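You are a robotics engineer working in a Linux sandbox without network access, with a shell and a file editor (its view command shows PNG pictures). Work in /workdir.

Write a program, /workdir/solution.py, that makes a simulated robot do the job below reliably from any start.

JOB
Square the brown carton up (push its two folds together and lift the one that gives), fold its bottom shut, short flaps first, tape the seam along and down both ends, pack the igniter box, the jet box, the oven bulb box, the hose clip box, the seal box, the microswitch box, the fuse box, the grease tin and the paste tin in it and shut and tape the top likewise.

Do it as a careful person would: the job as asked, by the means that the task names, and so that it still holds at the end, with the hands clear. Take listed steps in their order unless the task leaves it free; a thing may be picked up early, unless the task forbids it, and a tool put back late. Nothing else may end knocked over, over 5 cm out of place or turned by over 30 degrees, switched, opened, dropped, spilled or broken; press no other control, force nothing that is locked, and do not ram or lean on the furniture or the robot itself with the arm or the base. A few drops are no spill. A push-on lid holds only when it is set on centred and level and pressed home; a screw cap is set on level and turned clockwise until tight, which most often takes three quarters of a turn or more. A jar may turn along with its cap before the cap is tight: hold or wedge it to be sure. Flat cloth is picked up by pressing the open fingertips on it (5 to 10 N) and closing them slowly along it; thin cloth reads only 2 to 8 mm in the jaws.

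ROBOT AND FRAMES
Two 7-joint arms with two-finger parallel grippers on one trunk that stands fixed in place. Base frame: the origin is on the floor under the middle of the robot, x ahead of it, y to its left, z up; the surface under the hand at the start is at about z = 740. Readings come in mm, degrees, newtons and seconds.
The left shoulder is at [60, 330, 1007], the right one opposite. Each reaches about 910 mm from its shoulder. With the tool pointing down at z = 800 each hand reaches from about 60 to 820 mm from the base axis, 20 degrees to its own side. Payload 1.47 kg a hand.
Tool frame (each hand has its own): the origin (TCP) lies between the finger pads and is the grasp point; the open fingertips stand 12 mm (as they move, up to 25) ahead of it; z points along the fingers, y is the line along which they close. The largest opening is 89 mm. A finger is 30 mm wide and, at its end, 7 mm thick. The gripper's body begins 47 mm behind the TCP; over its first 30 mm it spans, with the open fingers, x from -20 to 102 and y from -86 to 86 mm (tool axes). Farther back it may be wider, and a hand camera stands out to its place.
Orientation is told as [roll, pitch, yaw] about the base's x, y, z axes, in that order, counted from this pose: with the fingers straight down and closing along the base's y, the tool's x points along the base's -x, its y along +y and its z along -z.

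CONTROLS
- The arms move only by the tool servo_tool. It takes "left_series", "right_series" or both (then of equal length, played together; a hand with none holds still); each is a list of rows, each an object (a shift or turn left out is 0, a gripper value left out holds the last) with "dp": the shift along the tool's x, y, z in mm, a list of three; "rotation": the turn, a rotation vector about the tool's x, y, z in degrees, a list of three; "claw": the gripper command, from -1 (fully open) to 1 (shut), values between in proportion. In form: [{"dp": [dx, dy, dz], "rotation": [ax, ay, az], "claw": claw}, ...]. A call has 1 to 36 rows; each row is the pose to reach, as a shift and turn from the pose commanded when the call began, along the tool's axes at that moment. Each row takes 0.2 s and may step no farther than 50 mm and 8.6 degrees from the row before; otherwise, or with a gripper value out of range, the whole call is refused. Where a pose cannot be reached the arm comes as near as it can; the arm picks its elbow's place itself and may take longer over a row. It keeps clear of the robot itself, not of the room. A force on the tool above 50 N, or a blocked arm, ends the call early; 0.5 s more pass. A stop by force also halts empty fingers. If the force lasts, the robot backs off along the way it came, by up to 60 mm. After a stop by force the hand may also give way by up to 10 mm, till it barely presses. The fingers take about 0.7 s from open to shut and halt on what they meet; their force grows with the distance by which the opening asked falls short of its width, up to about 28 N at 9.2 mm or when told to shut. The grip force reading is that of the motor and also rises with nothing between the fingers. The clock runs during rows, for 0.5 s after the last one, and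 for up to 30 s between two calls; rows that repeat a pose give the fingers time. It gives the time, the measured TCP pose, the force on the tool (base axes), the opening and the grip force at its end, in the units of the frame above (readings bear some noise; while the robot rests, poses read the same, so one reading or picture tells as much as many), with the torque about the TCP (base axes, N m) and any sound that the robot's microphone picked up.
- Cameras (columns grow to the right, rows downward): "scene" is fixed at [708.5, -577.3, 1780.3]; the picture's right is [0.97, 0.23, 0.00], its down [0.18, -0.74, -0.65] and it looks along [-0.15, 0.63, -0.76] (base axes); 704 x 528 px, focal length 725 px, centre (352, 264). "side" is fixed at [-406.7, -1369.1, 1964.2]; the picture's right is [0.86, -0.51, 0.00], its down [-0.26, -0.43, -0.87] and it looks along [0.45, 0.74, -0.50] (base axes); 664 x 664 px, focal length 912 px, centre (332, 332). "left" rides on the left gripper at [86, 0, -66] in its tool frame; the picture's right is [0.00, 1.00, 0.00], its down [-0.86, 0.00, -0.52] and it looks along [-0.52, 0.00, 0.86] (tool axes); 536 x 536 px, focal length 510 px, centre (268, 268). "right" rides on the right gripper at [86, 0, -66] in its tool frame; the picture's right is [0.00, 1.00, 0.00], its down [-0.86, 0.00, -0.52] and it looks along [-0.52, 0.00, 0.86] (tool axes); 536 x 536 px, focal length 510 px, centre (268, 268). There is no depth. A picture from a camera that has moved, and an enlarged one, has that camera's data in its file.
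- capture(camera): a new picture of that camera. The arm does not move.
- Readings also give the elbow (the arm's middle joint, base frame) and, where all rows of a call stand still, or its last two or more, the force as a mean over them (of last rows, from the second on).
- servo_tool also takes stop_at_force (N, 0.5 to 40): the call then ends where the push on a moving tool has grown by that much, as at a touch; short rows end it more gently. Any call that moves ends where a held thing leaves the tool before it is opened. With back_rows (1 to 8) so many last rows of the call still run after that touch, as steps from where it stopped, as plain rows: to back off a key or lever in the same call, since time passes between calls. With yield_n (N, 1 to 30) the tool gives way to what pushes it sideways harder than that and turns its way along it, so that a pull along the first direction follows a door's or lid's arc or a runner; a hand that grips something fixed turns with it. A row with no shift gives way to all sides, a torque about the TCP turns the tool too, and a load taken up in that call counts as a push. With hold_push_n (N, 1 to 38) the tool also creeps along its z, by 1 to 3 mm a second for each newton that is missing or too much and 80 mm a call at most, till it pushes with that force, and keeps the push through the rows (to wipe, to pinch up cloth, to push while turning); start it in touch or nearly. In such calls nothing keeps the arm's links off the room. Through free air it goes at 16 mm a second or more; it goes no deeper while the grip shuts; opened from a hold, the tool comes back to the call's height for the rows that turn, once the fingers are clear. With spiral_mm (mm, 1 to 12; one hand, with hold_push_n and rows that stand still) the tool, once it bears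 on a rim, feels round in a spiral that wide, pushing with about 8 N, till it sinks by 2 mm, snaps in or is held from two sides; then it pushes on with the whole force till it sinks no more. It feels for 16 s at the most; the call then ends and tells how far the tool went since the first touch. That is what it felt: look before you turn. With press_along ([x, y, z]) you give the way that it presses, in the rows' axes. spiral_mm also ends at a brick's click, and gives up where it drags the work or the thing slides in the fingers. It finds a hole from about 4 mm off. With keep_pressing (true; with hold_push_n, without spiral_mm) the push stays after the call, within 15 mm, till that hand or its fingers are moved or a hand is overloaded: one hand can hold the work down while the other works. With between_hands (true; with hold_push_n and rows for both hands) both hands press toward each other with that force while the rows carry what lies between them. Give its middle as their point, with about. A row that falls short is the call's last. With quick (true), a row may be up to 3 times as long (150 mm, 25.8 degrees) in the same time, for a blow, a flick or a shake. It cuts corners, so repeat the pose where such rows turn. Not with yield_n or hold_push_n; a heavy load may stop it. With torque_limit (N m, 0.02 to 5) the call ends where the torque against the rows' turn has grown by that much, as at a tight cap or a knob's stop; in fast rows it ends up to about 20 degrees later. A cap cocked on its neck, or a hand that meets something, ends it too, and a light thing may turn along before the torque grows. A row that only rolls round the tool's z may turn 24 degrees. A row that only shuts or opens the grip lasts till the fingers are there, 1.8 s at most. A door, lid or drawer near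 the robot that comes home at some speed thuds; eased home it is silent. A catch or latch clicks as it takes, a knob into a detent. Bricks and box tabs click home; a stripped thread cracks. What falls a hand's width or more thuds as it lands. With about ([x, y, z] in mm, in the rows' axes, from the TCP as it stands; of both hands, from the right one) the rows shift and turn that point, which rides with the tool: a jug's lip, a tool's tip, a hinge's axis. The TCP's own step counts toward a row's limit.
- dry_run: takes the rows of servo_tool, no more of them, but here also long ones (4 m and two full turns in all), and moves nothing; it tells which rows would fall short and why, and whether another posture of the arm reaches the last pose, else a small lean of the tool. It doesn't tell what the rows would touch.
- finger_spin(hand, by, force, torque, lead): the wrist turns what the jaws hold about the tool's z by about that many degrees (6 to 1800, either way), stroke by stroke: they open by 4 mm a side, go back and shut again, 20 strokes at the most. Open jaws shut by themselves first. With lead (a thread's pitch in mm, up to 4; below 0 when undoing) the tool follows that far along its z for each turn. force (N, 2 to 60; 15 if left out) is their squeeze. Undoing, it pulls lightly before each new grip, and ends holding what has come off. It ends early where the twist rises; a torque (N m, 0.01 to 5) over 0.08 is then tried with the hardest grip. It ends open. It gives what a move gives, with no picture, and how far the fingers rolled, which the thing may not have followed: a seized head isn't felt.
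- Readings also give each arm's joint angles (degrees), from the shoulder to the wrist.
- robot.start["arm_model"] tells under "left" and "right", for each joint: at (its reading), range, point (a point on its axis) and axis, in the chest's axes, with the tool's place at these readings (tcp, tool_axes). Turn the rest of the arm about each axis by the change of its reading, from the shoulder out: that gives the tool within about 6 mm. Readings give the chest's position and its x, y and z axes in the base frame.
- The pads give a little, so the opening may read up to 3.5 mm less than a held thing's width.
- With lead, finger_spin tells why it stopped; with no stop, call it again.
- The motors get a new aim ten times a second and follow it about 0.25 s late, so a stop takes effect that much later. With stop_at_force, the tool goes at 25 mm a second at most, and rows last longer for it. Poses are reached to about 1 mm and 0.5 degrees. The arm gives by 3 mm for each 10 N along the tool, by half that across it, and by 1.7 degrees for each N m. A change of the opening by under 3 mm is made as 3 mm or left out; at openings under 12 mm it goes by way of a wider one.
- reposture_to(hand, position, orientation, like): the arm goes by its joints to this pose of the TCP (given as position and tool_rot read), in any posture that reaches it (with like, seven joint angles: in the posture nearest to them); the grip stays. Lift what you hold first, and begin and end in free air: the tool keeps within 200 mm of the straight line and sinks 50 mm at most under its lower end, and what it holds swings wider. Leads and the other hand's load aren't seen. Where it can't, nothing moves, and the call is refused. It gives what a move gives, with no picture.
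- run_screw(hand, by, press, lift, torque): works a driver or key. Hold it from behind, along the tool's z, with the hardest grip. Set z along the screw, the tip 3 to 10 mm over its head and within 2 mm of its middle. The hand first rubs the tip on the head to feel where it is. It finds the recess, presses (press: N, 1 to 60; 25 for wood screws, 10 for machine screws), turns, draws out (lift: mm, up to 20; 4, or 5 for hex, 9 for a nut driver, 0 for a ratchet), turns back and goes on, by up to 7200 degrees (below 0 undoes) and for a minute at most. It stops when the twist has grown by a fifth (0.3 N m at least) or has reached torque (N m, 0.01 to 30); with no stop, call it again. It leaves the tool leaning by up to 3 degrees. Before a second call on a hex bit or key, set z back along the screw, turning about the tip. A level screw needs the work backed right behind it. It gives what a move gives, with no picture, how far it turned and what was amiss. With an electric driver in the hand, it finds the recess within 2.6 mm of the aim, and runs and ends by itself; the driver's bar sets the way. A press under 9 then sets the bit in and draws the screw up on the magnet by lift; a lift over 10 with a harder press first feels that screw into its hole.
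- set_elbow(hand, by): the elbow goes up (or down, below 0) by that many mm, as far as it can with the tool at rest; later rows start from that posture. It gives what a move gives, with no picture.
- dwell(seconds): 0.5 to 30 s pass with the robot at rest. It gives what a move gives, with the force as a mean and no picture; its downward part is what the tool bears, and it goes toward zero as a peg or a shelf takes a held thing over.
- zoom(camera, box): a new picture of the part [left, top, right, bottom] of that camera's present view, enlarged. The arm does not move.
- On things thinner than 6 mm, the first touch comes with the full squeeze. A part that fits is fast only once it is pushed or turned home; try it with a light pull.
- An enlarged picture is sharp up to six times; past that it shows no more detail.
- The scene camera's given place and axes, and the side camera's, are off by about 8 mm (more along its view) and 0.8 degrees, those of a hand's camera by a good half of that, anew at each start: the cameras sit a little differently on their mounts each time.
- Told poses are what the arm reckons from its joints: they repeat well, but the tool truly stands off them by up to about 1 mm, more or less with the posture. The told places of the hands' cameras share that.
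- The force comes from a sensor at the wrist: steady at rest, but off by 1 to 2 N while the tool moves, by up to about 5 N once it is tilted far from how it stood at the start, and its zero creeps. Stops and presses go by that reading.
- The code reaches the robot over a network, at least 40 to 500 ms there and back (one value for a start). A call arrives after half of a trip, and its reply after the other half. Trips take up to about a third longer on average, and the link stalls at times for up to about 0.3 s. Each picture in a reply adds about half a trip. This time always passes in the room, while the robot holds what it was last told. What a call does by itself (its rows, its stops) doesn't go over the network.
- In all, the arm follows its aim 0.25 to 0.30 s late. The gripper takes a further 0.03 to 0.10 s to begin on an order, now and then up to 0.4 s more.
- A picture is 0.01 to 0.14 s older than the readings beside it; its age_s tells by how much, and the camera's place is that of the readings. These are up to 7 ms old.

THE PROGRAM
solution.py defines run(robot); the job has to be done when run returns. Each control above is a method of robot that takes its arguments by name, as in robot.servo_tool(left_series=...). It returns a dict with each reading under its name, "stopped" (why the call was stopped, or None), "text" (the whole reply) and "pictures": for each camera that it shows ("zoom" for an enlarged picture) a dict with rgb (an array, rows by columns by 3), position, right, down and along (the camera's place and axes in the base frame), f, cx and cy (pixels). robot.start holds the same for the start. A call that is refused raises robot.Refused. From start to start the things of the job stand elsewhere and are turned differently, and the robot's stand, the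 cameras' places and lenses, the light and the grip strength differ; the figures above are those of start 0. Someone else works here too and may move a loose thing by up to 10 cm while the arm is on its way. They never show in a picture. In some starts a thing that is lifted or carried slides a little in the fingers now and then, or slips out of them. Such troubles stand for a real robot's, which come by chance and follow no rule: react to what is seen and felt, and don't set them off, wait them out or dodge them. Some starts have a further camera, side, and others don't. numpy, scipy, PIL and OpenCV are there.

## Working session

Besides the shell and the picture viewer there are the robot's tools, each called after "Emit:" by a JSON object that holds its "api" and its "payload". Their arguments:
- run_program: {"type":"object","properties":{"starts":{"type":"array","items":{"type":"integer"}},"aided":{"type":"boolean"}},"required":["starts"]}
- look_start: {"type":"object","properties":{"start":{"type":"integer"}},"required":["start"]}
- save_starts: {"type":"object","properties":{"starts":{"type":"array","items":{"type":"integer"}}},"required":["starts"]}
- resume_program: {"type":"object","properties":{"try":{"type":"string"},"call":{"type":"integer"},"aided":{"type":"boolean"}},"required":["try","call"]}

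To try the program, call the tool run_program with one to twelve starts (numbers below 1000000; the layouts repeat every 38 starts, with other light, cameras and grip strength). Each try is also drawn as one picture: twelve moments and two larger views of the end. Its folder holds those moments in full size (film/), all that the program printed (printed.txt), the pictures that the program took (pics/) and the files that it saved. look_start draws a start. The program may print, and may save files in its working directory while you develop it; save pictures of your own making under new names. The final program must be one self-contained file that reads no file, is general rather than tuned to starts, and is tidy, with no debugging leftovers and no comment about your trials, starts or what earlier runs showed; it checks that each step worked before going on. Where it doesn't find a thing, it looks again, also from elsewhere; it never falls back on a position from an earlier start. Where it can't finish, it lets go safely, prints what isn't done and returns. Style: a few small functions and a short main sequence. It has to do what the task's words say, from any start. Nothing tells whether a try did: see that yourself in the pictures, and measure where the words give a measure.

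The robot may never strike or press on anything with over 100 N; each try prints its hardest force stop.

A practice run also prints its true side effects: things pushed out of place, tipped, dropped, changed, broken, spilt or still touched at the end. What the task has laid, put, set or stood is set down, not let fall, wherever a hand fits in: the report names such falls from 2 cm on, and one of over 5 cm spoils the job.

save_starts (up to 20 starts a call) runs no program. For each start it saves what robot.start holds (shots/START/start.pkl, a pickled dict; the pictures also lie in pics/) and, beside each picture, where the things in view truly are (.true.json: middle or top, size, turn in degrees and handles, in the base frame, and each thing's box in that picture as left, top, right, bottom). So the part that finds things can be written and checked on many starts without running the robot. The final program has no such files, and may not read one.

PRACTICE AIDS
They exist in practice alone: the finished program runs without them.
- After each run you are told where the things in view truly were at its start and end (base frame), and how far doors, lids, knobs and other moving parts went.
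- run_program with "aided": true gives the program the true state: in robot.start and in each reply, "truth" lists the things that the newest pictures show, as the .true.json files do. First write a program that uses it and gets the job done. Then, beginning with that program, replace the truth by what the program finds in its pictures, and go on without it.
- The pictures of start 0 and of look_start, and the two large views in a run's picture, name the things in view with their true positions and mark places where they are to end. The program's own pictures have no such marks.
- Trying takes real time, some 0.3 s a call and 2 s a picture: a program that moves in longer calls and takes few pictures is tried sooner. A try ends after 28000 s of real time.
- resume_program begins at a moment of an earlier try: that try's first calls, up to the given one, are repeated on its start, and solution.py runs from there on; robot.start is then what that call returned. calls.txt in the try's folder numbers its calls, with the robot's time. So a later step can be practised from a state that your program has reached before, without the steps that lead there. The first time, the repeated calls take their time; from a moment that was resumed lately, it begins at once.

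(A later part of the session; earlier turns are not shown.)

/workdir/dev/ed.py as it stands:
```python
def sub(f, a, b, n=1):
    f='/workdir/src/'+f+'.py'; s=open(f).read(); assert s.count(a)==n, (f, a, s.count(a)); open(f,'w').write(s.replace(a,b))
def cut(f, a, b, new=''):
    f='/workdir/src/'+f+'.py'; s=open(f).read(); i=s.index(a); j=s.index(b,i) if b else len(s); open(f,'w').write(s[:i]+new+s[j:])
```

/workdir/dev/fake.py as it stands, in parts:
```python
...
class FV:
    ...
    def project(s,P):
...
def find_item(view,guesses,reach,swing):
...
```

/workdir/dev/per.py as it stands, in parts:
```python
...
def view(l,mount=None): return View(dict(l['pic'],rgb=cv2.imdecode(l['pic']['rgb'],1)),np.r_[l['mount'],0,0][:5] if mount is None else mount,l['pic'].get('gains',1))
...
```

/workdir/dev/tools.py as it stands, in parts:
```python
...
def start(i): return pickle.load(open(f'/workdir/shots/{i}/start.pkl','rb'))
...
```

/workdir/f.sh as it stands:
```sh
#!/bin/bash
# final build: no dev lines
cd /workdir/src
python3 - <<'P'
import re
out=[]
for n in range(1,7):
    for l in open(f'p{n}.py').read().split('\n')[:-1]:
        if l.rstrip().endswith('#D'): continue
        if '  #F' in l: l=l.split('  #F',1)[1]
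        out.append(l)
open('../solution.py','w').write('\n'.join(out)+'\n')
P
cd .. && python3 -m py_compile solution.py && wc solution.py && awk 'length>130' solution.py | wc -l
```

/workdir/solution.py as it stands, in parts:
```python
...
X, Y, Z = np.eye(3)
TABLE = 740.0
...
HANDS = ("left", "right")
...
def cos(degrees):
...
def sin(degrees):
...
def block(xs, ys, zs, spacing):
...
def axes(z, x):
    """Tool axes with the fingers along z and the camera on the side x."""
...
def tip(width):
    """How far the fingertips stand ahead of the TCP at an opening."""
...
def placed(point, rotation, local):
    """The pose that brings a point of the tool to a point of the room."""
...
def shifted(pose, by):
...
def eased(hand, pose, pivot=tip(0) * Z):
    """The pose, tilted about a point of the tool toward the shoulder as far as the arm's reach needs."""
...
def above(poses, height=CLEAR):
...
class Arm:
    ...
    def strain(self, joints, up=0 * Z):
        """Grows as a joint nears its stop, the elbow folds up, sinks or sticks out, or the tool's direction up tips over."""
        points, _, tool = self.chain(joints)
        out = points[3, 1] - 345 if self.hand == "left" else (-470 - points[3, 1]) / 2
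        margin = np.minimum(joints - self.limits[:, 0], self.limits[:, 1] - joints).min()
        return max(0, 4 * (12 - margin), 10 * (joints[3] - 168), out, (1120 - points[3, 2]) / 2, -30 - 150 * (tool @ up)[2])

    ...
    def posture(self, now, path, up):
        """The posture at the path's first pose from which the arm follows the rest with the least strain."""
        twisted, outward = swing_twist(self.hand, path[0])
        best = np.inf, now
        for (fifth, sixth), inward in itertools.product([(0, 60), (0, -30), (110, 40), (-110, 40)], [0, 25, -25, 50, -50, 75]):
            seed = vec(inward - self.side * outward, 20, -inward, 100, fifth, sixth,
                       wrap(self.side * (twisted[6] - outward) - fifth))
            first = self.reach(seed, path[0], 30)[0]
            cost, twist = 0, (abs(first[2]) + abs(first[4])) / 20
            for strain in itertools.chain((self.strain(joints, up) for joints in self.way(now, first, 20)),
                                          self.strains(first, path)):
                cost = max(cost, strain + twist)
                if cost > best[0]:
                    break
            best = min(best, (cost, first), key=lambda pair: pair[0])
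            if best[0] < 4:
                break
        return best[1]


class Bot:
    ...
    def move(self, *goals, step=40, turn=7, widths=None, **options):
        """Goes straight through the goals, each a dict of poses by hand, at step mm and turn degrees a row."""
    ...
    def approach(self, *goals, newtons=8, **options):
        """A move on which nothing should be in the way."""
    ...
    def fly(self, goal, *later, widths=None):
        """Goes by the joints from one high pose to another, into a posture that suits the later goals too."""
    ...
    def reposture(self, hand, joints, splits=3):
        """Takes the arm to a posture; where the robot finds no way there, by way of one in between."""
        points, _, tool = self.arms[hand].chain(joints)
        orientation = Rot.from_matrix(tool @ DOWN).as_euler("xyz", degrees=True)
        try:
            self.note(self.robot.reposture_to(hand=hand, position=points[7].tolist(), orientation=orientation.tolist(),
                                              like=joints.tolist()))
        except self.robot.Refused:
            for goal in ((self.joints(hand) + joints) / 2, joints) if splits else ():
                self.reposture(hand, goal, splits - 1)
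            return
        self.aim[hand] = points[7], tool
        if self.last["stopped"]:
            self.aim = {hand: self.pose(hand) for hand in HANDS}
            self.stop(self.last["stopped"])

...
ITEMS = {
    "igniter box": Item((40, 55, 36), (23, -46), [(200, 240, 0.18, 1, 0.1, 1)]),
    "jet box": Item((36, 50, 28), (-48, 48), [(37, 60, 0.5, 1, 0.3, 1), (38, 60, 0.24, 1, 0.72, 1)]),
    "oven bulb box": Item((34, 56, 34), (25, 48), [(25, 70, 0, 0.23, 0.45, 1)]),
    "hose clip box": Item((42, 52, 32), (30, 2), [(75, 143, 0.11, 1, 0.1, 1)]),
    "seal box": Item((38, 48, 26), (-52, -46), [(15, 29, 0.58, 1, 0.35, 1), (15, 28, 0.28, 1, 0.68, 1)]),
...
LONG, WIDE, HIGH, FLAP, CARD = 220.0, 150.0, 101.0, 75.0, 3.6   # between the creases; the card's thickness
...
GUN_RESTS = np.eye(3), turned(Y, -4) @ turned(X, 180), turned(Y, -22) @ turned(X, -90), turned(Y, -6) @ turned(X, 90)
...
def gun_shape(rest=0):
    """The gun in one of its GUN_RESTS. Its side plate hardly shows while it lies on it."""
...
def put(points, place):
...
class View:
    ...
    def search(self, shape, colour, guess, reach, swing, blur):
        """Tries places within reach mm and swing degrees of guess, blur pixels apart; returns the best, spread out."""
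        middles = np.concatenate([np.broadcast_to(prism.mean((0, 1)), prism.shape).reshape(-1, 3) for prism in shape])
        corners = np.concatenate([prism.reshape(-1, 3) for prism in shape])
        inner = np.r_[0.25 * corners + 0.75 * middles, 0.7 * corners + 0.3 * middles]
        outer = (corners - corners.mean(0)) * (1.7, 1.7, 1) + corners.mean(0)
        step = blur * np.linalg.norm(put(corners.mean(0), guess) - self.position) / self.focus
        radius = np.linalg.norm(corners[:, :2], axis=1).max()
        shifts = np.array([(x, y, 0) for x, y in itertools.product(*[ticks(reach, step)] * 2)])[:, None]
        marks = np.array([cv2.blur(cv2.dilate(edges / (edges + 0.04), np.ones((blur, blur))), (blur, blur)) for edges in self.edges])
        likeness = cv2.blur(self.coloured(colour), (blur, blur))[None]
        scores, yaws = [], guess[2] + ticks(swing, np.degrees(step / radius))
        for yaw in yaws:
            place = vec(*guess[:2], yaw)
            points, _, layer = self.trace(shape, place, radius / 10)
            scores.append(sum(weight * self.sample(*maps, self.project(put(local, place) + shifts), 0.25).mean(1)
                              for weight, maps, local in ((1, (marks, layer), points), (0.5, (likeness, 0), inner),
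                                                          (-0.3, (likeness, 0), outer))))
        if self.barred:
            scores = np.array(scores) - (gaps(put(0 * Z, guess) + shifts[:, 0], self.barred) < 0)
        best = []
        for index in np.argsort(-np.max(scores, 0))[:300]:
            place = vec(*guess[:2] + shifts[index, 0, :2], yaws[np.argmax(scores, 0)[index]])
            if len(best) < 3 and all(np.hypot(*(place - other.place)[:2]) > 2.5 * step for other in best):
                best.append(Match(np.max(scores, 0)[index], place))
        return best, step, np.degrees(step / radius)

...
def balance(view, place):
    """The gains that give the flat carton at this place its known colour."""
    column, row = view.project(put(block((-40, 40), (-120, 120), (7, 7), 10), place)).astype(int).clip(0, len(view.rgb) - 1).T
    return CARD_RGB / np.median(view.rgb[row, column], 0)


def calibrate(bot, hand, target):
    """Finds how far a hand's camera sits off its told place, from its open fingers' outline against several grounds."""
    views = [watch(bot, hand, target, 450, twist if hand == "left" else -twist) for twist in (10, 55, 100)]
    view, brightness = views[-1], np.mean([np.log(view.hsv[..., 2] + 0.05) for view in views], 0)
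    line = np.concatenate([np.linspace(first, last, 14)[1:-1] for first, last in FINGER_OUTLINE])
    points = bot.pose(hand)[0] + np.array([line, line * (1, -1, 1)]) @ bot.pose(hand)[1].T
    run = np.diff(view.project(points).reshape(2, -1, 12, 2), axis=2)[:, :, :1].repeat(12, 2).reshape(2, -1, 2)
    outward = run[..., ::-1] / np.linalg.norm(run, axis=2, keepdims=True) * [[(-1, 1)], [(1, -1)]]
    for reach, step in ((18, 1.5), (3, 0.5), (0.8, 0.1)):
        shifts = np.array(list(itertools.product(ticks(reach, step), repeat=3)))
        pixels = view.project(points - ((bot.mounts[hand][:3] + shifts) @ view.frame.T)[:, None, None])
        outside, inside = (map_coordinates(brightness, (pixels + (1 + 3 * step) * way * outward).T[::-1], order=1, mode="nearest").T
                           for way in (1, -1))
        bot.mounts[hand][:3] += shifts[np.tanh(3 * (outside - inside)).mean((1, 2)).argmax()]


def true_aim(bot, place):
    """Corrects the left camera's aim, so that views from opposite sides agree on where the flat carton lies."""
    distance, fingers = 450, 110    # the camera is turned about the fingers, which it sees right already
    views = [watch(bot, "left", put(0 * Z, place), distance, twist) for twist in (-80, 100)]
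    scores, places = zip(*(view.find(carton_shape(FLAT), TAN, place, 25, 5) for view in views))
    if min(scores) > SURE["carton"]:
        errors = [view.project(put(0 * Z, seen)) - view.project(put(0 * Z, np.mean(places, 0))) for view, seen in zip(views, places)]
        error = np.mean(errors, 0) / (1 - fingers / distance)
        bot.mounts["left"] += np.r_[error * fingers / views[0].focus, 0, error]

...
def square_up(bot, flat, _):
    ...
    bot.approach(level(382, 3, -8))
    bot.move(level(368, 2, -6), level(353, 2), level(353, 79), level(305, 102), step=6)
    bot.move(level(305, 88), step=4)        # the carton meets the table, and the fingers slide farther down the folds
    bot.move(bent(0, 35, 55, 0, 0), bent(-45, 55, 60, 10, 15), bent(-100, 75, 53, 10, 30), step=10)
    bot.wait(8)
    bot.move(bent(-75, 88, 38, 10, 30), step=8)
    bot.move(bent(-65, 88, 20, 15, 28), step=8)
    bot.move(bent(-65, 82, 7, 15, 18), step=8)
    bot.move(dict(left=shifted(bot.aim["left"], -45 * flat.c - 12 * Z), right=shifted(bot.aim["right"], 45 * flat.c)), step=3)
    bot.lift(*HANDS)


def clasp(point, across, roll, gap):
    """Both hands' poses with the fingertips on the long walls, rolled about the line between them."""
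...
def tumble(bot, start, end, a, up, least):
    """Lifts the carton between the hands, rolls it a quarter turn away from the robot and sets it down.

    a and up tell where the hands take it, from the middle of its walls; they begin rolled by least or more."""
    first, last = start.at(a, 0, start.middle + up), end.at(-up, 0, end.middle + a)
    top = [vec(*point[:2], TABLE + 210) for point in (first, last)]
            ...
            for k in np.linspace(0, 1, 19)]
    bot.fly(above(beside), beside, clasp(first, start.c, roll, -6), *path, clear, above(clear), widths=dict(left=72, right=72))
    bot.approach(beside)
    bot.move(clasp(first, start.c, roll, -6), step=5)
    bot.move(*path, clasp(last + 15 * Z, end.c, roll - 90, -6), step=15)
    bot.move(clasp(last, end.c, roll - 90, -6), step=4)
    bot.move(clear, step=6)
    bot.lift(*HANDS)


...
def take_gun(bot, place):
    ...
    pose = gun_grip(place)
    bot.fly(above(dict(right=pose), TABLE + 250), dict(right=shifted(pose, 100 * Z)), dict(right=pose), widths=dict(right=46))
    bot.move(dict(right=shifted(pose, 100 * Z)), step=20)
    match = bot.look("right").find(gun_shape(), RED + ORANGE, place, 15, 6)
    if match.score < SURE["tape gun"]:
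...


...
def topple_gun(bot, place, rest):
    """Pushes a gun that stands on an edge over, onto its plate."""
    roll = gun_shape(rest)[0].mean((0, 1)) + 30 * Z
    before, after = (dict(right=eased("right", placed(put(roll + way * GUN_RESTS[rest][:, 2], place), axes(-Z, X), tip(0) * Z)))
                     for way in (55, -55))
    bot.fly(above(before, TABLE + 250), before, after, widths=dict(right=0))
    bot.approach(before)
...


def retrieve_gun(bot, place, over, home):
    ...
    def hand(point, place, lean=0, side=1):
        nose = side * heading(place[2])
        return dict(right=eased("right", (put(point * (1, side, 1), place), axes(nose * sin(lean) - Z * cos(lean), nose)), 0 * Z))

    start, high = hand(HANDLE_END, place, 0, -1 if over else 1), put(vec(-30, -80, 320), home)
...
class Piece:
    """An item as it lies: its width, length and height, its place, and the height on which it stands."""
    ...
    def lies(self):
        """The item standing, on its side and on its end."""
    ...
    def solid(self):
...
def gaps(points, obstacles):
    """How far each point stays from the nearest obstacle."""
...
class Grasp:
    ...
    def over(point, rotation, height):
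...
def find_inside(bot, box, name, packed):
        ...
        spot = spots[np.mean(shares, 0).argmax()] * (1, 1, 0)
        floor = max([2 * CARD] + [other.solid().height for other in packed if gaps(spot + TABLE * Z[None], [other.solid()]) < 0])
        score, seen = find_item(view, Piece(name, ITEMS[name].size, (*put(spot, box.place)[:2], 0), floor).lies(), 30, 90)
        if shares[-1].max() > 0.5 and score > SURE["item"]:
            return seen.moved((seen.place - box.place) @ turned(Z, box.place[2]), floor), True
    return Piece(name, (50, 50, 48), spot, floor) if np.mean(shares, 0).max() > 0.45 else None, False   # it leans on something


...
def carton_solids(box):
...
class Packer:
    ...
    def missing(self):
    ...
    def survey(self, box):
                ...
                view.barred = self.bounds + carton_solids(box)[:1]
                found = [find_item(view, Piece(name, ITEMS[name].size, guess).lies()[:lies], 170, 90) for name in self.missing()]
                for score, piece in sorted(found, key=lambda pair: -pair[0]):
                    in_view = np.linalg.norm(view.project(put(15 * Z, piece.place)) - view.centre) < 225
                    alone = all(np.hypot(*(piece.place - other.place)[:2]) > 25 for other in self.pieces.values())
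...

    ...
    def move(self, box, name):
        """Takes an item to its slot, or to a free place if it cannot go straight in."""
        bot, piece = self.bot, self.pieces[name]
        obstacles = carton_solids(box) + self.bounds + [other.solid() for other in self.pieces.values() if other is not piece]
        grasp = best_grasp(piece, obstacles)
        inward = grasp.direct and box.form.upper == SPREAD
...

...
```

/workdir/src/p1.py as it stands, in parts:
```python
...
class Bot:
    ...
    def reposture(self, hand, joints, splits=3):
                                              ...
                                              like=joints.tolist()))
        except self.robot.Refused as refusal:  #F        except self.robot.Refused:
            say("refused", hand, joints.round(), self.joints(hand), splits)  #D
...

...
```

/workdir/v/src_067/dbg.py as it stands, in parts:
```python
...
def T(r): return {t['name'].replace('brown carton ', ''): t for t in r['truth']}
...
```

```bash
cd /workdir/dev && python3 - <<'E'
from ed import *
sub('p1','except self.robot.Refused as refusal:  #F        except self.robot.Refused:','except self.robot.Refused:')
sub('p1','''"""Grows as a joint nears its stop, the elbow folds up, sinks or sticks out, or the tool's direction up tips over."""''','''"""Grows as a joint nears its stop, the elbow folds, sinks or sticks out, or the tool's direction up tips over."""''')
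sub('p1','''        best = np.inf, now
        for (fifth, sixth), inward in itertools.product([(0, 60), (0, -30), (110, 40), (-110, 40)], [0, 25, -25, 50, -50, 75]):
''','''        best, wrists = (np.inf, now), [(0, 60), (0, -30), (110, 40), (-110, 40)]
        for (fifth, sixth), inward in itertools.product(wrists, [0, 25, -25, 50, -50, 75]):
''')
sub('p2','''        marks = np.array([cv2.blur(cv2.dilate(edges / (edges + 0.04), np.ones((blur, blur))), (blur, blur)) for edges in self.edges])
''','''        marks = np.array([cv2.blur(cv2.dilate(edges / (edges + 0.04), np.ones((blur, blur))), (blur, blur))
                          for edges in self.edges])
''')
sub('p2','''    column, row = view.project(put(block((-40, 40), (-120, 120), (7, 7), 10), place)).astype(int).clip(0, len(view.rgb) - 1).T
''','''    patch = put(block((-40, 40), (-120, 120), (7, 7), 10), place)
    column, row = view.project(patch).astype(int).clip(0, len(view.rgb) - 1).T
''')
sub('p2','''        outside, inside = (map_coordinates(brightness, (pixels + (1 + 3 * step) * way * outward).T[::-1], order=1, mode="nearest").T
                           for way in (1, -1))
''','''        outside, inside = (map_coordinates(brightness, (pixels + gap * outward).T[::-1], order=1, mode="nearest").T
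                           for gap in (1 + 3 * step, -1 - 3 * step))
''')
sub('p2','''        errors = [view.project(put(0 * Z, seen)) - view.project(put(0 * Z, np.mean(places, 0))) for view, seen in zip(views, places)]
''','''        middle = put(0 * Z, np.mean(places, 0))
        errors = [view.project(put(0 * Z, seen)) - view.project(middle) for view, seen in zip(views, places)]
''')
sub('p3','''    bot.move(dict(left=shifted(bot.aim["left"], -45 * flat.c - 12 * Z), right=shifted(bot.aim["right"], 45 * flat.c)), step=3)
''','''    away = dict(left=-45 * flat.c - 12 * Z, right=45 * flat.c)
    bot.move({hand: shifted(bot.aim[hand], away[hand]) for hand in HANDS}, step=3)
''')
sub('p3','''    bot.fly(above(beside), beside, clasp(first, start.c, roll, -6), *path, clear, above(clear), widths=dict(left=72, right=72))
    bot.approach(beside)
    bot.move(clasp(first, start.c, roll, -6), step=5)
''','''    held = clasp(first, start.c, roll, -6)
    bot.fly(above(beside), beside, held, *path, clear, above(clear), widths=dict(left=72, right=72))
    bot.approach(beside)
    bot.move(held, step=5)
''')
sub('p4','''    bot.fly(above(dict(right=pose), TABLE + 250), dict(right=shifted(pose, 100 * Z)), dict(right=pose), widths=dict(right=46))
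    bot.move(dict(right=shifted(pose, 100 * Z)), step=20)
''','''    near = dict(right=shifted(pose, 100 * Z))
    bot.fly(above(near, TABLE + 250), near, dict(right=pose), widths=dict(right=46))
    bot.move(near, step=20)
''')
sub('p4','''    roll = gun_shape(rest)[0].mean((0, 1)) + 30 * Z
    before, after = (dict(right=eased("right", placed(put(roll + way * GUN_RESTS[rest][:, 2], place), axes(-Z, X), tip(0) * Z)))
                     for way in (55, -55))
''','''    roll, across = gun_shape(rest)[0].mean((0, 1)) + 30 * Z, 55 * GUN_RESTS[rest][:, 2]
    before, after = (dict(right=eased("right", placed(put(point, place), axes(-Z, X), tip(0) * Z)))
                     for point in (roll + across, roll - across))
''')
sub('p4','''        return dict(right=eased("right", (put(point * (1, side, 1), place), axes(nose * sin(lean) - Z * cos(lean), nose)), 0 * Z))
''','''        pose = put(point * (1, side, 1), place), axes(nose * sin(lean) - Z * cos(lean), nose)
        return dict(right=eased("right", pose, 0 * Z))
''')
sub('p5','''        floor = max([2 * CARD] + [other.solid().height for other in packed if gaps(spot + TABLE * Z[None], [other.solid()]) < 0])
''','''        under = [other.solid() for other in packed if gaps(spot + TABLE * Z[None], [other.solid()]) < 0]
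        floor = max([2 * CARD] + [solid.height for solid in under])
''')
sub('p5','''    return Piece(name, (50, 50, 48), spot, floor) if np.mean(shares, 0).max() > 0.45 else None, False   # it leans on something
''','''    leaning_on_something = Piece(name, (50, 50, 48), spot, floor)
    return leaning_on_something if np.mean(shares, 0).max() > 0.45 else None, False
''')
sub('p5','''                found = [find_item(view, Piece(name, ITEMS[name].size, guess).lies()[:lies], 170, 90) for name in self.missing()]
''','''                found = [find_item(view, Piece(name, ITEMS[name].size, guess).lies()[:lies], 170, 90)
                         for name in self.missing()]
''')
sub('p5','''        obstacles = carton_solids(box) + self.bounds + [other.solid() for other in self.pieces.values() if other is not piece]
''','''        others = [other.solid() for other in self.pieces.values() if other is not piece]
        obstacles = carton_solids(box) + self.bounds + others
''')
E
cd .. && ./f.sh; awk 'length>124 {print FNR": "length": "$0}' solution.py | cut -c1-200; ./b.sh; cd dev;  OMP_NUM_THREADS=1 timeout 570 python3 fake.py 0 5 20 2>&1 | tail -10 | cut -c1-200
```

```text
 1537  9982 78525 solution.py
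0

lay_gun r  err[1] 12@20
```

Emit:
{"api": "run_program", "payload": {"starts": [114,115,117,119,120,121,122,123,124,125,126,127], "aided": true}}

```text
start 114: the program ran to its end; ended at 1550 s after 797 calls; force stops 0; side effects: none; picture: runs/068_start114/film.png
truly, at the start (base frame, mm): brown carton middle [531.0, 194.0, 742.0], turned -84.0 degrees; igniter box middle [415.0, 498.0, 758.0], turned 102.0 degrees; brown carton inside top [486.0, 189.0, 818.0], turned -84.0 degrees; jet box middle [410.0, 365.0, 754.0], turned -19.0 degrees; oven bulb box middle [585.0, 365.0, 757.0], turned 128.0 degrees; hose clip box middle [503.0, 397.0, 756.0], turned 27.0 degrees; seal box middle [773.0, 372.0, 753.0], turned -25.0 degrees; microswitch box middle [759.0, 484.0, 755.0], turned 145.0 degrees; fuse box middle [679.0, 444.0, 752.0], turned 139.0 degrees; grease tin middle [735.0, 207.0, 756.0], turned 112.0 degrees; paste tin middle [697.0, 341.0, 756.0], turned 111.0 degrees; brown carton back bottom flap middle [458.0, 35.0, 751.0], turned to 0.0 degrees (shut 90.0, open 0.0); brown carton back wall middle [547.0, 45.0, 751.0], turned to 178.0 degrees (shut 90.0, open 0.0); brown carton front bottom flap middle [442.0, 184.0, 742.0], turned to 0.0 degrees (shut 90.0, open 0.0); brown carton back top flap middle [635.0, 54.0, 751.0], turned to 0.0 degrees (shut 90.0, open 0.0); red tape gun middle [514.0, -174.0, 769.0], turned -2.0 degrees
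truly, at the end (base frame, mm): brown carton middle [567.0, 146.0, 792.0], turned -15.0 degrees; igniter box middle [531.0, 124.0, 764.0], turned 74.0 degrees; jet box middle [579.0, 13.0, 761.0], turned 75.0 degrees; oven bulb box middle [511.0, 32.0, 763.0], turned -105.0 degrees; hose clip box middle [514.0, 80.0, 763.0], turned -104.0 degrees; seal box middle [606.0, 104.0, 760.0], turned -105.0 degrees; microswitch box middle [585.0, 61.0, 763.0], turned 75.0 degrees; fuse box middle [526.0, 29.0, 791.0], turned -106.0 degrees; paste tin middle [551.0, 119.0, 796.0], turned 5.0 degrees; brown carton left top flap middle [476.0, 90.0, 839.0], turned to 90.0 degrees (shut 90.0, open 0.0); brown carton front top flap middle [558.0, 109.0, 843.0], turned to 90.3 degrees (shut 90.0, open 0.0); brown carton left wall middle [439.0, 100.0, 792.0], turned to 90.4 degrees (shut 90.0, open 0.0); red tape gun middle [515.0, -177.0, 769.0], turned -3.0 degrees; brown carton back top flap middle [537.0, 35.0, 843.0], turned to 90.3 degrees (shut 90.0, open 0.0); checked tea towel middle [655.0, -380.0, 761.0], its own corners [[511.0, -380.0, 741.0], [667.0, -444.0, 741.0], [753.0, -316.0, 741.0], [618.0, -337.0, 744.0]], 22% lying open; brown carton right top flap middle [618.0, 53.0, 839.0], turned to 90.0 degrees (shut 90.0, open 0.0)
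truly, parts that move: brown carton back bottom flap turns from 90 (shut) to 0 (open) degrees: 0 at the start, 0 to 90.3 on the way, 90 at the end; brown carton back wall turns from 90 (shut) to 0 (open) degrees: 178 at the start, 76 to 178 on the way, 89.6 at the end; brown carton front bottom flap turns from 90 (shut) to 0 (open) degrees: 0 at the start, 0 to 90.3 on the way, 90 at the end; brown carton back top flap turns from 90 (shut) to 0 (open) degrees: 0 at the start, -104.8 to 90.3 on the way, 90.3 at the end; brown carton left bottom flap turns from 90 (shut) to 0 (open) degrees: 0 at the start, 0 to 148.5 on the way, 89.7 at the end; brown carton left wall turns from 90 (shut) to 0 (open) degrees: 2 at the start, 2 to 135 on the way, 90.4 at the end; brown carton left top flap turns from 90 (shut) to 0 (open) degrees: 0 at the start, 0 to 142.1 on the way, 90 at the end; brown carton front top flap turns from 90 (shut) to 0 (open) degrees: 0 at the start, -104 to 90.3 on the way, 90.3 at the end
packing: stopped in row 4 (left hand): the held thing left the tool; the commanded pose is now the measured one
packing: stopped in row 12 (left hand): the held thing left the tool; the commanded pose is now the measured one

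start 115: the program ran to its end; ended at 2550 s after 1107 calls; force stops 0; side effects: none; picture: runs/068_start115/film.png
truly, at the start (base frame, mm): brown carton middle [524.0, 95.0, 742.0], turned -90.0 degrees; igniter box middle [377.0, 377.0, 758.0], turned 87.0 degrees; brown carton inside top [479.0, 95.0, 818.0], turned -90.0 degrees; jet box middle [394.0, 248.0, 754.0], turned 171.0 degrees; oven bulb box middle [454.0, 370.0, 757.0], turned -134.0 degrees; hose clip box middle [516.0, 241.0, 756.0], turned 113.0 degrees; seal box middle [635.0, 257.0, 753.0], turned -21.0 degrees; microswitch box middle [759.0, 401.0, 755.0], turned -101.0 degrees; fuse box middle [618.0, 353.0, 752.0], turned -76.0 degrees; grease tin middle [731.0, 280.0, 756.0], turned 13.0 degrees; paste tin middle [732.0, 102.0, 756.0], turned -115.0 degrees; brown carton back wall middle [524.0, -55.0, 751.0], turned to 178.0 degrees (shut 90.0, open 0.0); brown carton back top flap middle [613.0, -55.0, 751.0], turned to 0.0 degrees (shut 90.0, open 0.0); brown carton right wall middle [524.0, -90.0, 744.0], turned to 2.0 degrees (shut 90.0, open 0.0); brown carton right top flap middle [609.0, -90.0, 744.0], turned to -0.0 degrees (shut 90.0, open 0.0); brown carton back bottom flap middle [435.0, -55.0, 751.0], turned to 0.0 degrees (shut 90.0, open 0.0)
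truly, at the end (base frame, mm): brown carton middle [554.0, 58.0, 792.0], turned -19.0 degrees; igniter box middle [522.0, 36.0, 764.0], turned 73.0 degrees; brown carton inside top [529.0, -14.0, 748.0], turned -19.0 degrees; jet box middle [569.0, -78.0, 761.0], turned 73.0 degrees; oven bulb box middle [504.0, -59.0, 762.0], turned -105.0 degrees; hose clip box middle [504.0, -10.0, 762.0], turned -105.0 degrees; seal box middle [598.0, 12.0, 760.0], turned -107.0 degrees; microswitch box middle [578.0, -30.0, 762.0], turned -107.0 degrees; fuse box middle [518.0, -62.0, 790.0], turned 75.0 degrees; grease tin middle [544.0, -19.0, 793.0], turned -88.0 degrees; paste tin middle [544.0, 30.0, 796.0], turned 139.0 degrees; red tape gun middle [538.0, -283.0, 769.0], turned -1.0 degrees; brown carton back top flap middle [518.0, -51.0, 843.0], turned to 90.3 degrees (shut 90.0, open 0.0); brown carton front top flap middle [542.0, 22.0, 843.0], turned to 90.3 degrees (shut 90.0, open 0.0); brown carton left top flap middle [460.0, 10.0, 839.0], turned to 90.0 degrees (shut 90.0, open 0.0); brown carton back wall middle [506.0, -87.0, 792.0], turned to 90.8 degrees (shut 90.0, open 0.0)
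truly, parts that move: brown carton back wall turns from 90 (shut) to 0 (open) degrees: 178 at the start, 80.8 to 178 on the way, 90.8 at the end; brown carton back top flap turns from 90 (shut) to 0 (open) degrees: 0 at the start, -105.1 to 90.3 on the way, 90.3 at the end; brown carton right wall turns from 90 (shut) to 0 (open) degrees: 2 at the start, 2 to 135 on the way, 89.2 at the end; brown carton right top flap turns from 90 (shut) to 0 (open) degrees: -0 at the start, -0 to 141 on the way, 90 at the end; brown carton back bottom flap turns from 90 (shut) to 0 (open) degrees: 0 at the start, 0 to 90.4 on the way, 90 at the end; brown carton right bottom flap turns from 90 (shut) to 0 (open) degrees: -0 at the start, -0 to 152.8 on the way, 89.7 at the end; brown carton left bottom flap turns from 90 (shut) to 0 (open) degrees: 0 at the start, 0 to 151.9 on the way, 89.7 at the end; brown carton front bottom flap turns from 90 (shut) to 0 (open) degrees: 0 at the start, 0 to 90.4 on the way, 90 at the end
tape: stopped in row 6 (right hand): the held thing left the tool; the commanded pose is now the measured one
tape: stopped in row 8 (right hand): the held thing left the tool; the commanded pose is now the measured one
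packing: stopped in row 28 (left hand): the held thing left the tool; the commanded pose is now the measured one
packing: stopped in row 4 (left hand): the held thing left the tool; the commanded pose is now the measured one
packing: stopped in row 16 (left hand): the held thing left the tool; the commanded pose is now the measured one
tape: the tape gun has slid in the fingers

start 117: the program ran to its end; ended at 1401 s after 636 calls; force stops 0; side effects: none; picture: runs/068_start117/film.png
truly, at the start (base frame, mm): brown carton middle [519.0, 98.0, 742.0], turned -91.0 degrees; igniter box middle [401.0, 382.0, 758.0], turned 36.0 degrees; brown carton inside top [474.0, 98.0, 818.0], turned -91.0 degrees; jet box middle [405.0, 250.0, 754.0], turned 76.0 degrees; oven bulb box middle [652.0, 384.0, 757.0], turned -158.0 degrees; hose clip box middle [489.0, 345.0, 756.0], turned -76.0 degrees; seal box middle [621.0, 254.0, 753.0], turned 114.0 degrees; microswitch box middle [733.0, 334.0, 755.0], turned -77.0 degrees; fuse box middle [502.0, 273.0, 752.0], turned 170.0 degrees; grease tin middle [738.0, 262.0, 756.0], turned 128.0 degrees; paste tin middle [701.0, 111.0, 756.0], turned -93.0 degrees; brown carton back bottom flap middle [428.0, -51.0, 751.0], turned to 0.0 degrees (shut 90.0, open 0.0); brown carton back wall middle [517.0, -52.0, 751.0], turned to 178.0 degrees (shut 90.0, open 0.0); brown carton right bottom flap middle [432.0, -87.0, 744.0], turned to -0.0 degrees (shut 90.0, open 0.0); brown carton right wall middle [517.0, -88.0, 744.0], turned to 2.0 degrees (shut 90.0, open 0.0); brown carton front bottom flap middle [430.0, 99.0, 742.0], turned to 0.0 degrees (shut 90.0, open 0.0)
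truly, at the end (base frame, mm): brown carton middle [565.0, 53.0, 792.0], turned -15.0 degrees; igniter box middle [529.0, 31.0, 764.0], turned -106.0 degrees; brown carton inside top [545.0, -22.0, 748.0], turned -15.0 degrees; jet box middle [578.0, -79.0, 761.0], turned 75.0 degrees; oven bulb box middle [509.0, -61.0, 763.0], turned -105.0 degrees; hose clip box middle [512.0, -13.0, 763.0], turned -104.0 degrees; seal box middle [604.0, 10.0, 760.0], turned 75.0 degrees; microswitch box middle [583.0, -33.0, 763.0], turned -105.0 degrees; fuse box middle [524.0, -64.0, 791.0], turned -105.0 degrees; grease tin middle [550.0, -21.0, 792.0], turned 24.0 degrees; paste tin middle [550.0, 28.0, 796.0], turned 168.0 degrees; brown carton back top flap middle [535.0, -59.0, 843.0], turned to 90.3 degrees (shut 90.0, open 0.0); red tape gun middle [598.0, -236.0, 769.0], turned 5.0 degrees; brown carton back wall middle [526.0, -96.0, 792.0], turned to 90.2 degrees (shut 90.0, open 0.0); brown carton front top flap middle [555.0, 16.0, 843.0], turned to 90.3 degrees (shut 90.0, open 0.0); brown carton left top flap middle [474.0, -3.0, 839.0], turned to 90.0 degrees (shut 90.0, open 0.0)
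truly, parts that move: brown carton back bottom flap turns from 90 (shut) to 0 (open) degrees: 0 at the start, 0 to 90.3 on the way, 90 at the end; brown carton back wall turns from 90 (shut) to 0 (open) degrees: 178 at the start, 65.3 to 178 on the way, 90.2 at the end; brown carton right bottom flap turns from 90 (shut) to 0 (open) degrees: -0 at the start, -0 to 149.5 on the way, 89.7 at the end; brown carton right wall turns from 90 (shut) to 0 (open) degrees: 2 at the start, 2 to 135 on the way, 89.8 at the end; brown carton front bottom flap turns from 90 (shut) to 0 (open) degrees: 0 at the start, 0 to 90.3 on the way, 90 at the end; brown carton left bottom flap turns from 90 (shut) to 0 (open) degrees: 0 at the start, 0 to 151.2 on the way, 89.7 at the end; brown carton front top flap turns from 90 (shut) to 0 (open) degrees: 0 at the start, -104.8 to 90.3 on the way, 90.3 at the end; brown carton left top flap turns from 90 (shut) to 0 (open) degrees: 0 at the start, 0 to 139.6 on the way, 90 at the end

start 119: the program ran to its end; ended at 1361 s after 681 calls; force stops 0; side effects: none; picture: runs/068_start119/film.png
truly, at the start (base frame, mm): brown carton middle [582.0, 132.0, 742.0], turned -103.0 degrees; igniter box middle [439.0, 357.0, 758.0], turned -91.0 degrees; brown carton inside top [539.0, 142.0, 818.0], turned -103.0 degrees; jet box middle [556.0, 321.0, 754.0], turned -167.0 degrees; oven bulb box middle [549.0, 407.0, 757.0], turned 26.0 degrees; hose clip box middle [771.0, 134.0, 756.0], turned -150.0 degrees; seal box middle [693.0, 415.0, 753.0], turned -122.0 degrees; microswitch box middle [631.0, 327.0, 755.0], turned -106.0 degrees; fuse box middle [854.0, 394.0, 752.0], turned 41.0 degrees; grease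 tin middle [781.0, 311.0, 756.0], turned 17.0 degrees; paste tin middle [710.0, 255.0, 756.0], turned -94.0 degrees; brown carton back bottom flap middle [461.0, 7.0, 751.0], turned to 0.0 degrees (shut 90.0, open 0.0); brown carton right bottom flap middle [456.0, -28.0, 744.0], turned to -0.0 degrees (shut 90.0, open 0.0); brown carton left bottom flap middle [508.0, 186.0, 748.0], turned to 0.0 degrees (shut 90.0, open 0.0); brown carton back wall middle [547.0, -14.0, 751.0], turned to 178.0 degrees (shut 90.0, open 0.0); brown carton right wall middle [539.0, -48.0, 744.0], turned to 2.0 degrees (shut 90.0, open 0.0)
truly, at the end (base frame, mm): brown carton middle [560.0, 89.0, 792.0], turned -15.0 degrees; igniter box middle [528.0, 67.0, 764.0], turned -105.0 degrees; brown carton inside top [541.0, 15.0, 748.0], turned -15.0 degrees; jet box middle [578.0, -44.0, 761.0], turned -105.0 degrees; oven bulb box middle [508.0, -27.0, 763.0], turned 75.0 degrees; hose clip box middle [511.0, 22.0, 762.0], turned 76.0 degrees; seal box middle [602.0, 47.0, 760.0], turned -105.0 degrees; microswitch box middle [584.0, 3.0, 762.0], turned 75.0 degrees; fuse box middle [522.0, -29.0, 791.0], turned 75.0 degrees; grease tin middle [549.0, 14.0, 793.0], turned -103.0 degrees; paste tin middle [546.0, 62.0, 796.0], turned 154.0 degrees; brown carton front top flap middle [550.0, 52.0, 843.0], turned to 90.3 degrees (shut 90.0, open 0.0); brown carton left top flap middle [469.0, 33.0, 839.0], turned to 90.0 degrees (shut 90.0, open 0.0); red tape gun middle [605.0, -220.0, 769.0], turned 0.0 degrees; brown carton left wall middle [432.0, 43.0, 792.0], turned to 90.0 degrees (shut 90.0, open 0.0); brown carton back top flap middle [530.0, -23.0, 843.0], turned to 90.3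 degrees (shut 90.0, open 0.0)
truly, parts that move: brown carton back bottom flap turns from 90 (shut) to 0 (open) degrees: 0 at the start, 0 to 90.3 on the way, 90 at the end; brown carton right bottom flap turns from 90 (shut) to 0 (open) degrees: -0 at the start, -0 to 150.8 on the way, 89.7 at the end; brown carton left bottom flap turns from 90 (shut) to 0 (open) degrees: 0 at the start, 0 to 150.7 on the way, 89.7 at the end; brown carton back wall turns from 90 (shut) to 0 (open) degrees: 178 at the start, 67.9 to 178 on the way, 90 at the end; brown carton right wall turns from 90 (shut) to 0 (open) degrees: 2 at the start, 2 to 135 on the way, 90 at the end; brown carton front bottom flap turns from 90 (shut) to 0 (open) degrees: 0 at the start, 0 to 90.3 on the way, 90 at the end; brown carton left wall turns from 90 (shut) to 0 (open) degrees: 2 at the start, 2 to 135 on the way, 90 at the end; brown carton left top flap turns from 90 (shut) to 0 (open) degrees: 0 at the start, 0 to 135.5 on the way, 90 at the end
packing: stopped in row 4 (left hand): the held thing left the tool; the commanded pose is now the measured one

start 120: the program ran to its end; ended at 1685 s after 807 calls; force stops 0; side effects: none; picture: runs/068_start120/film.png
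truly, at the start (base frame, mm): brown carton middle [582.0, 98.0, 742.0], turned -94.0 degrees; igniter box middle [619.0, 370.0, 758.0], turned 161.0 degrees; brown carton inside top [538.0, 101.0, 818.0], turned -94.0 degrees; jet box middle [531.0, 282.0, 754.0], turned 12.0 degrees; oven bulb box middle [879.0, 381.0, 757.0], turned 74.0 degrees; hose clip box middle [609.0, 271.0, 756.0], turned 24.0 degrees; seal box middle [795.0, 103.0, 753.0], turned 131.0 degrees; microswitch box middle [694.0, 338.0, 755.0], turned 66.0 degrees; fuse box middle [778.0, 360.0, 752.0], turned -87.0 degrees; grease tin middle [828.0, 282.0, 756.0], turned -124.0 degrees; paste tin middle [710.0, 251.0, 756.0], turned 174.0 degrees; brown carton back bottom flap middle [484.0, -46.0, 751.0], turned to 0.0 degrees (shut 90.0, open 0.0); brown carton right bottom flap middle [485.0, -81.0, 744.0], turned to -0.0 degrees (shut 90.0, open 0.0); brown carton back wall middle [572.0, -52.0, 751.0], turned to 178.0 degrees (shut 90.0, open 0.0); brown carton right wall middle [570.0, -87.0, 744.0], turned to 2.0 degrees (shut 90.0, open 0.0); brown carton right top flap middle [655.0, -93.0, 744.0], turned to -0.0 degrees (shut 90.0, open 0.0)
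truly, at the end (base frame, mm): brown carton middle [564.0, 51.0, 792.0], turned -15.0 degrees; igniter box middle [532.0, 28.0, 764.0], turned 76.0 degrees; brown carton inside top [544.0, -23.0, 748.0], turned -15.0 degrees; jet box middle [581.0, -80.0, 761.0], turned 75.0 degrees; oven bulb box middle [509.0, -65.0, 763.0], turned 77.0 degrees; hose clip box middle [512.0, -19.0, 763.0], turned -103.0 degrees; seal box middle [605.0, 9.0, 760.0], turned -106.0 degrees; grease tin middle [553.0, -23.0, 792.0], turned 127.0 degrees; brown carton back top flap middle [536.0, -61.0, 843.0], turned to 90.3 degrees (shut 90.0, open 0.0); brown carton back wall middle [526.0, -98.0, 792.0], turned to 91.1 degrees (shut 90.0, open 0.0); red tape gun middle [640.0, -287.0, 769.0], turned -2.0 degrees; brown carton front top flap middle [554.0, 14.0, 843.0], turned to 90.3 degrees (shut 90.0, open 0.0); brown carton left top flap middle [474.0, -4.0, 839.0], turned to 90.0 degrees (shut 90.0, open 0.0); brown carton right top flap middle [616.0, -43.0, 839.0], turned to 90.0 degrees (shut 90.0, open 0.0); brown carton left wall middle [437.0, 6.0, 792.0], turned to 88.9 degrees (shut 90.0, open 0.0); brown carton back bottom flap middle [536.0, -61.0, 742.0], turned to 90.0 degrees (shut 90.0, open 0.0)
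truly, parts that move: brown carton back bottom flap turns from 90 (shut) to 0 (open) degrees: 0 at the start, 0 to 90.3 on the way, 90 at the end; brown carton right bottom flap turns from 90 (shut) to 0 (open) degrees: -0 at the start, -0 to 149.9 on the way, 89.7 at the end; brown carton back wall turns from 90 (shut) to 0 (open) degrees: 178 at the start, 69 to 178 on the way, 91.1 at the end; brown carton right wall turns from 90 (shut) to 0 (open) degrees: 2 at the start, 2 to 135 on the way, 88.9 at the end; brown carton right top flap turns from 90 (shut) to 0 (open) degrees: -0 at the start, -0 to 142.3 on the way, 90 at the end; brown carton back top flap turns from 90 (shut) to 0 (open) degrees: 0 at the start, -105.1 to 90.3 on the way, 90.3 at the end; brown carton left bottom flap turns from 90 (shut) to 0 (open) degrees: 0 at the start, 0 to 151.7 on the way, 89.7 at the end; brown carton left wall turns from 90 (shut) to 0 (open) degrees: 2 at the start, 2 to 135 on the way, 88.9 at the end
tape: the tape does not stick to the carton
packing: stopped in row 36 (left hand): the held thing left the tool; the commanded pose is now the measured one

start 121: the program ran to its end; ended at 1313 s after 687 calls; force stops 0; side effects: none; picture: runs/068_start121/film.png
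truly, at the start (base frame, mm): brown carton middle [583.0, 158.0, 742.0], turned -89.0 degrees; igniter box middle [434.0, 478.0, 758.0], turned -96.0 degrees; brown carton inside top [539.0, 157.0, 818.0], turned -89.0 degrees; jet box middle [413.0, 352.0, 754.0], turned -138.0 degrees; oven bulb box middle [562.0, 484.0, 757.0], turned 121.0 degrees; hose clip box middle [555.0, 325.0, 756.0], turned 17.0 degrees; seal box middle [588.0, 400.0, 753.0], turned 64.0 degrees; microswitch box middle [669.0, 384.0, 755.0], turned -46.0 degrees; fuse box middle [690.0, 487.0, 752.0], turned 90.0 degrees; grease tin middle [752.0, 387.0, 756.0], turned -1.0 degrees; paste tin middle [720.0, 308.0, 756.0], turned 17.0 degrees; brown carton back bottom flap middle [498.0, 6.0, 751.0], turned to 0.0 degrees (shut 90.0, open 0.0); brown carton right bottom flap middle [502.0, -29.0, 744.0], turned to -0.0 degrees (shut 90.0, open 0.0); brown carton back wall middle [587.0, 8.0, 751.0], turned to 178.0 degrees (shut 90.0, open 0.0); brown carton right wall middle [587.0, -28.0, 744.0], turned to 2.0 degrees (shut 90.0, open 0.0); red tape gun middle [554.0, -183.0, 769.0], turned 5.0 degrees
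truly, at the end (base frame, mm): brown carton middle [562.0, 111.0, 792.0], turned -15.0 degrees; igniter box middle [529.0, 87.0, 764.0], turned -103.0 degrees; brown carton inside top [543.0, 37.0, 748.0], turned -15.0 degrees; jet box middle [581.0, -20.0, 761.0], turned -105.0 degrees; oven bulb box middle [509.0, -5.0, 763.0], turned -102.0 degrees; hose clip box middle [512.0, 40.0, 763.0], turned -103.0 degrees; seal box middle [604.0, 70.0, 760.0], turned -105.0 degrees; microswitch box middle [587.0, 27.0, 762.0], turned -105.0 degrees; fuse box middle [524.0, -7.0, 791.0], turned -102.0 degrees; grease tin middle [552.0, 36.0, 793.0], turned -107.0 degrees; paste tin middle [550.0, 84.0, 796.0], turned -102.0 degrees; brown carton front top flap middle [553.0, 74.0, 843.0], turned to 90.3 degrees (shut 90.0, open 0.0); brown carton left top flap middle [473.0, 56.0, 839.0], turned to 90.0 degrees (shut 90.0, open 0.0); red tape gun middle [552.0, -182.0, 769.0], turned 4.0 degrees; brown carton left wall middle [436.0, 65.0, 792.0], turned to 89.0 degrees (shut 90.0, open 0.0); checked tea towel middle [655.0, -380.0, 761.0], its own corners [[511.0, -380.0, 741.0], [667.0, -444.0, 741.0], [753.0, -316.0, 741.0], [618.0, -337.0, 744.0]], 22% lying open
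truly, parts that move: brown carton back bottom flap turns from 90 (shut) to 0 (open) degrees: 0 at the start, 0 to 90.4 on the way, 90 at the end; brown carton right bottom flap turns from 90 (shut) to 0 (open) degrees: -0 at the start, -0 to 153.4 on the way, 89.7 at the end; brown carton back wall turns from 90 (shut) to 0 (open) degrees: 178 at the start, 78.1 to 178 on the way, 91 at the end; brown carton right wall turns from 90 (shut) to 0 (open) degrees: 2 at the start, 2 to 134.4 on the way, 89 at the end; brown carton left bottom flap turns from 90 (shut) to 0 (open) degrees: 0 at the start, 0 to 151.8 on the way, 89.7 at the end; brown carton front bottom flap turns from 90 (shut) to 0 (open) degrees: 0 at the start, 0 to 90.3 on the way, 90 at the end; brown carton left wall turns from 90 (shut) to 0 (open) degrees: 2 at the start, 2 to 134.4 on the way, 89 at the end; brown carton left top flap turns from 90 (shut) to 0 (open) degrees: 0 at the start, 0 to 143.7 on the way, 90 at the end
tape: the tape does not stick to the carton

start 122: the program ran to its end; ended at 1663 s after 800 calls; force stops 0; side effects: none; picture: runs/068_start122/film.png
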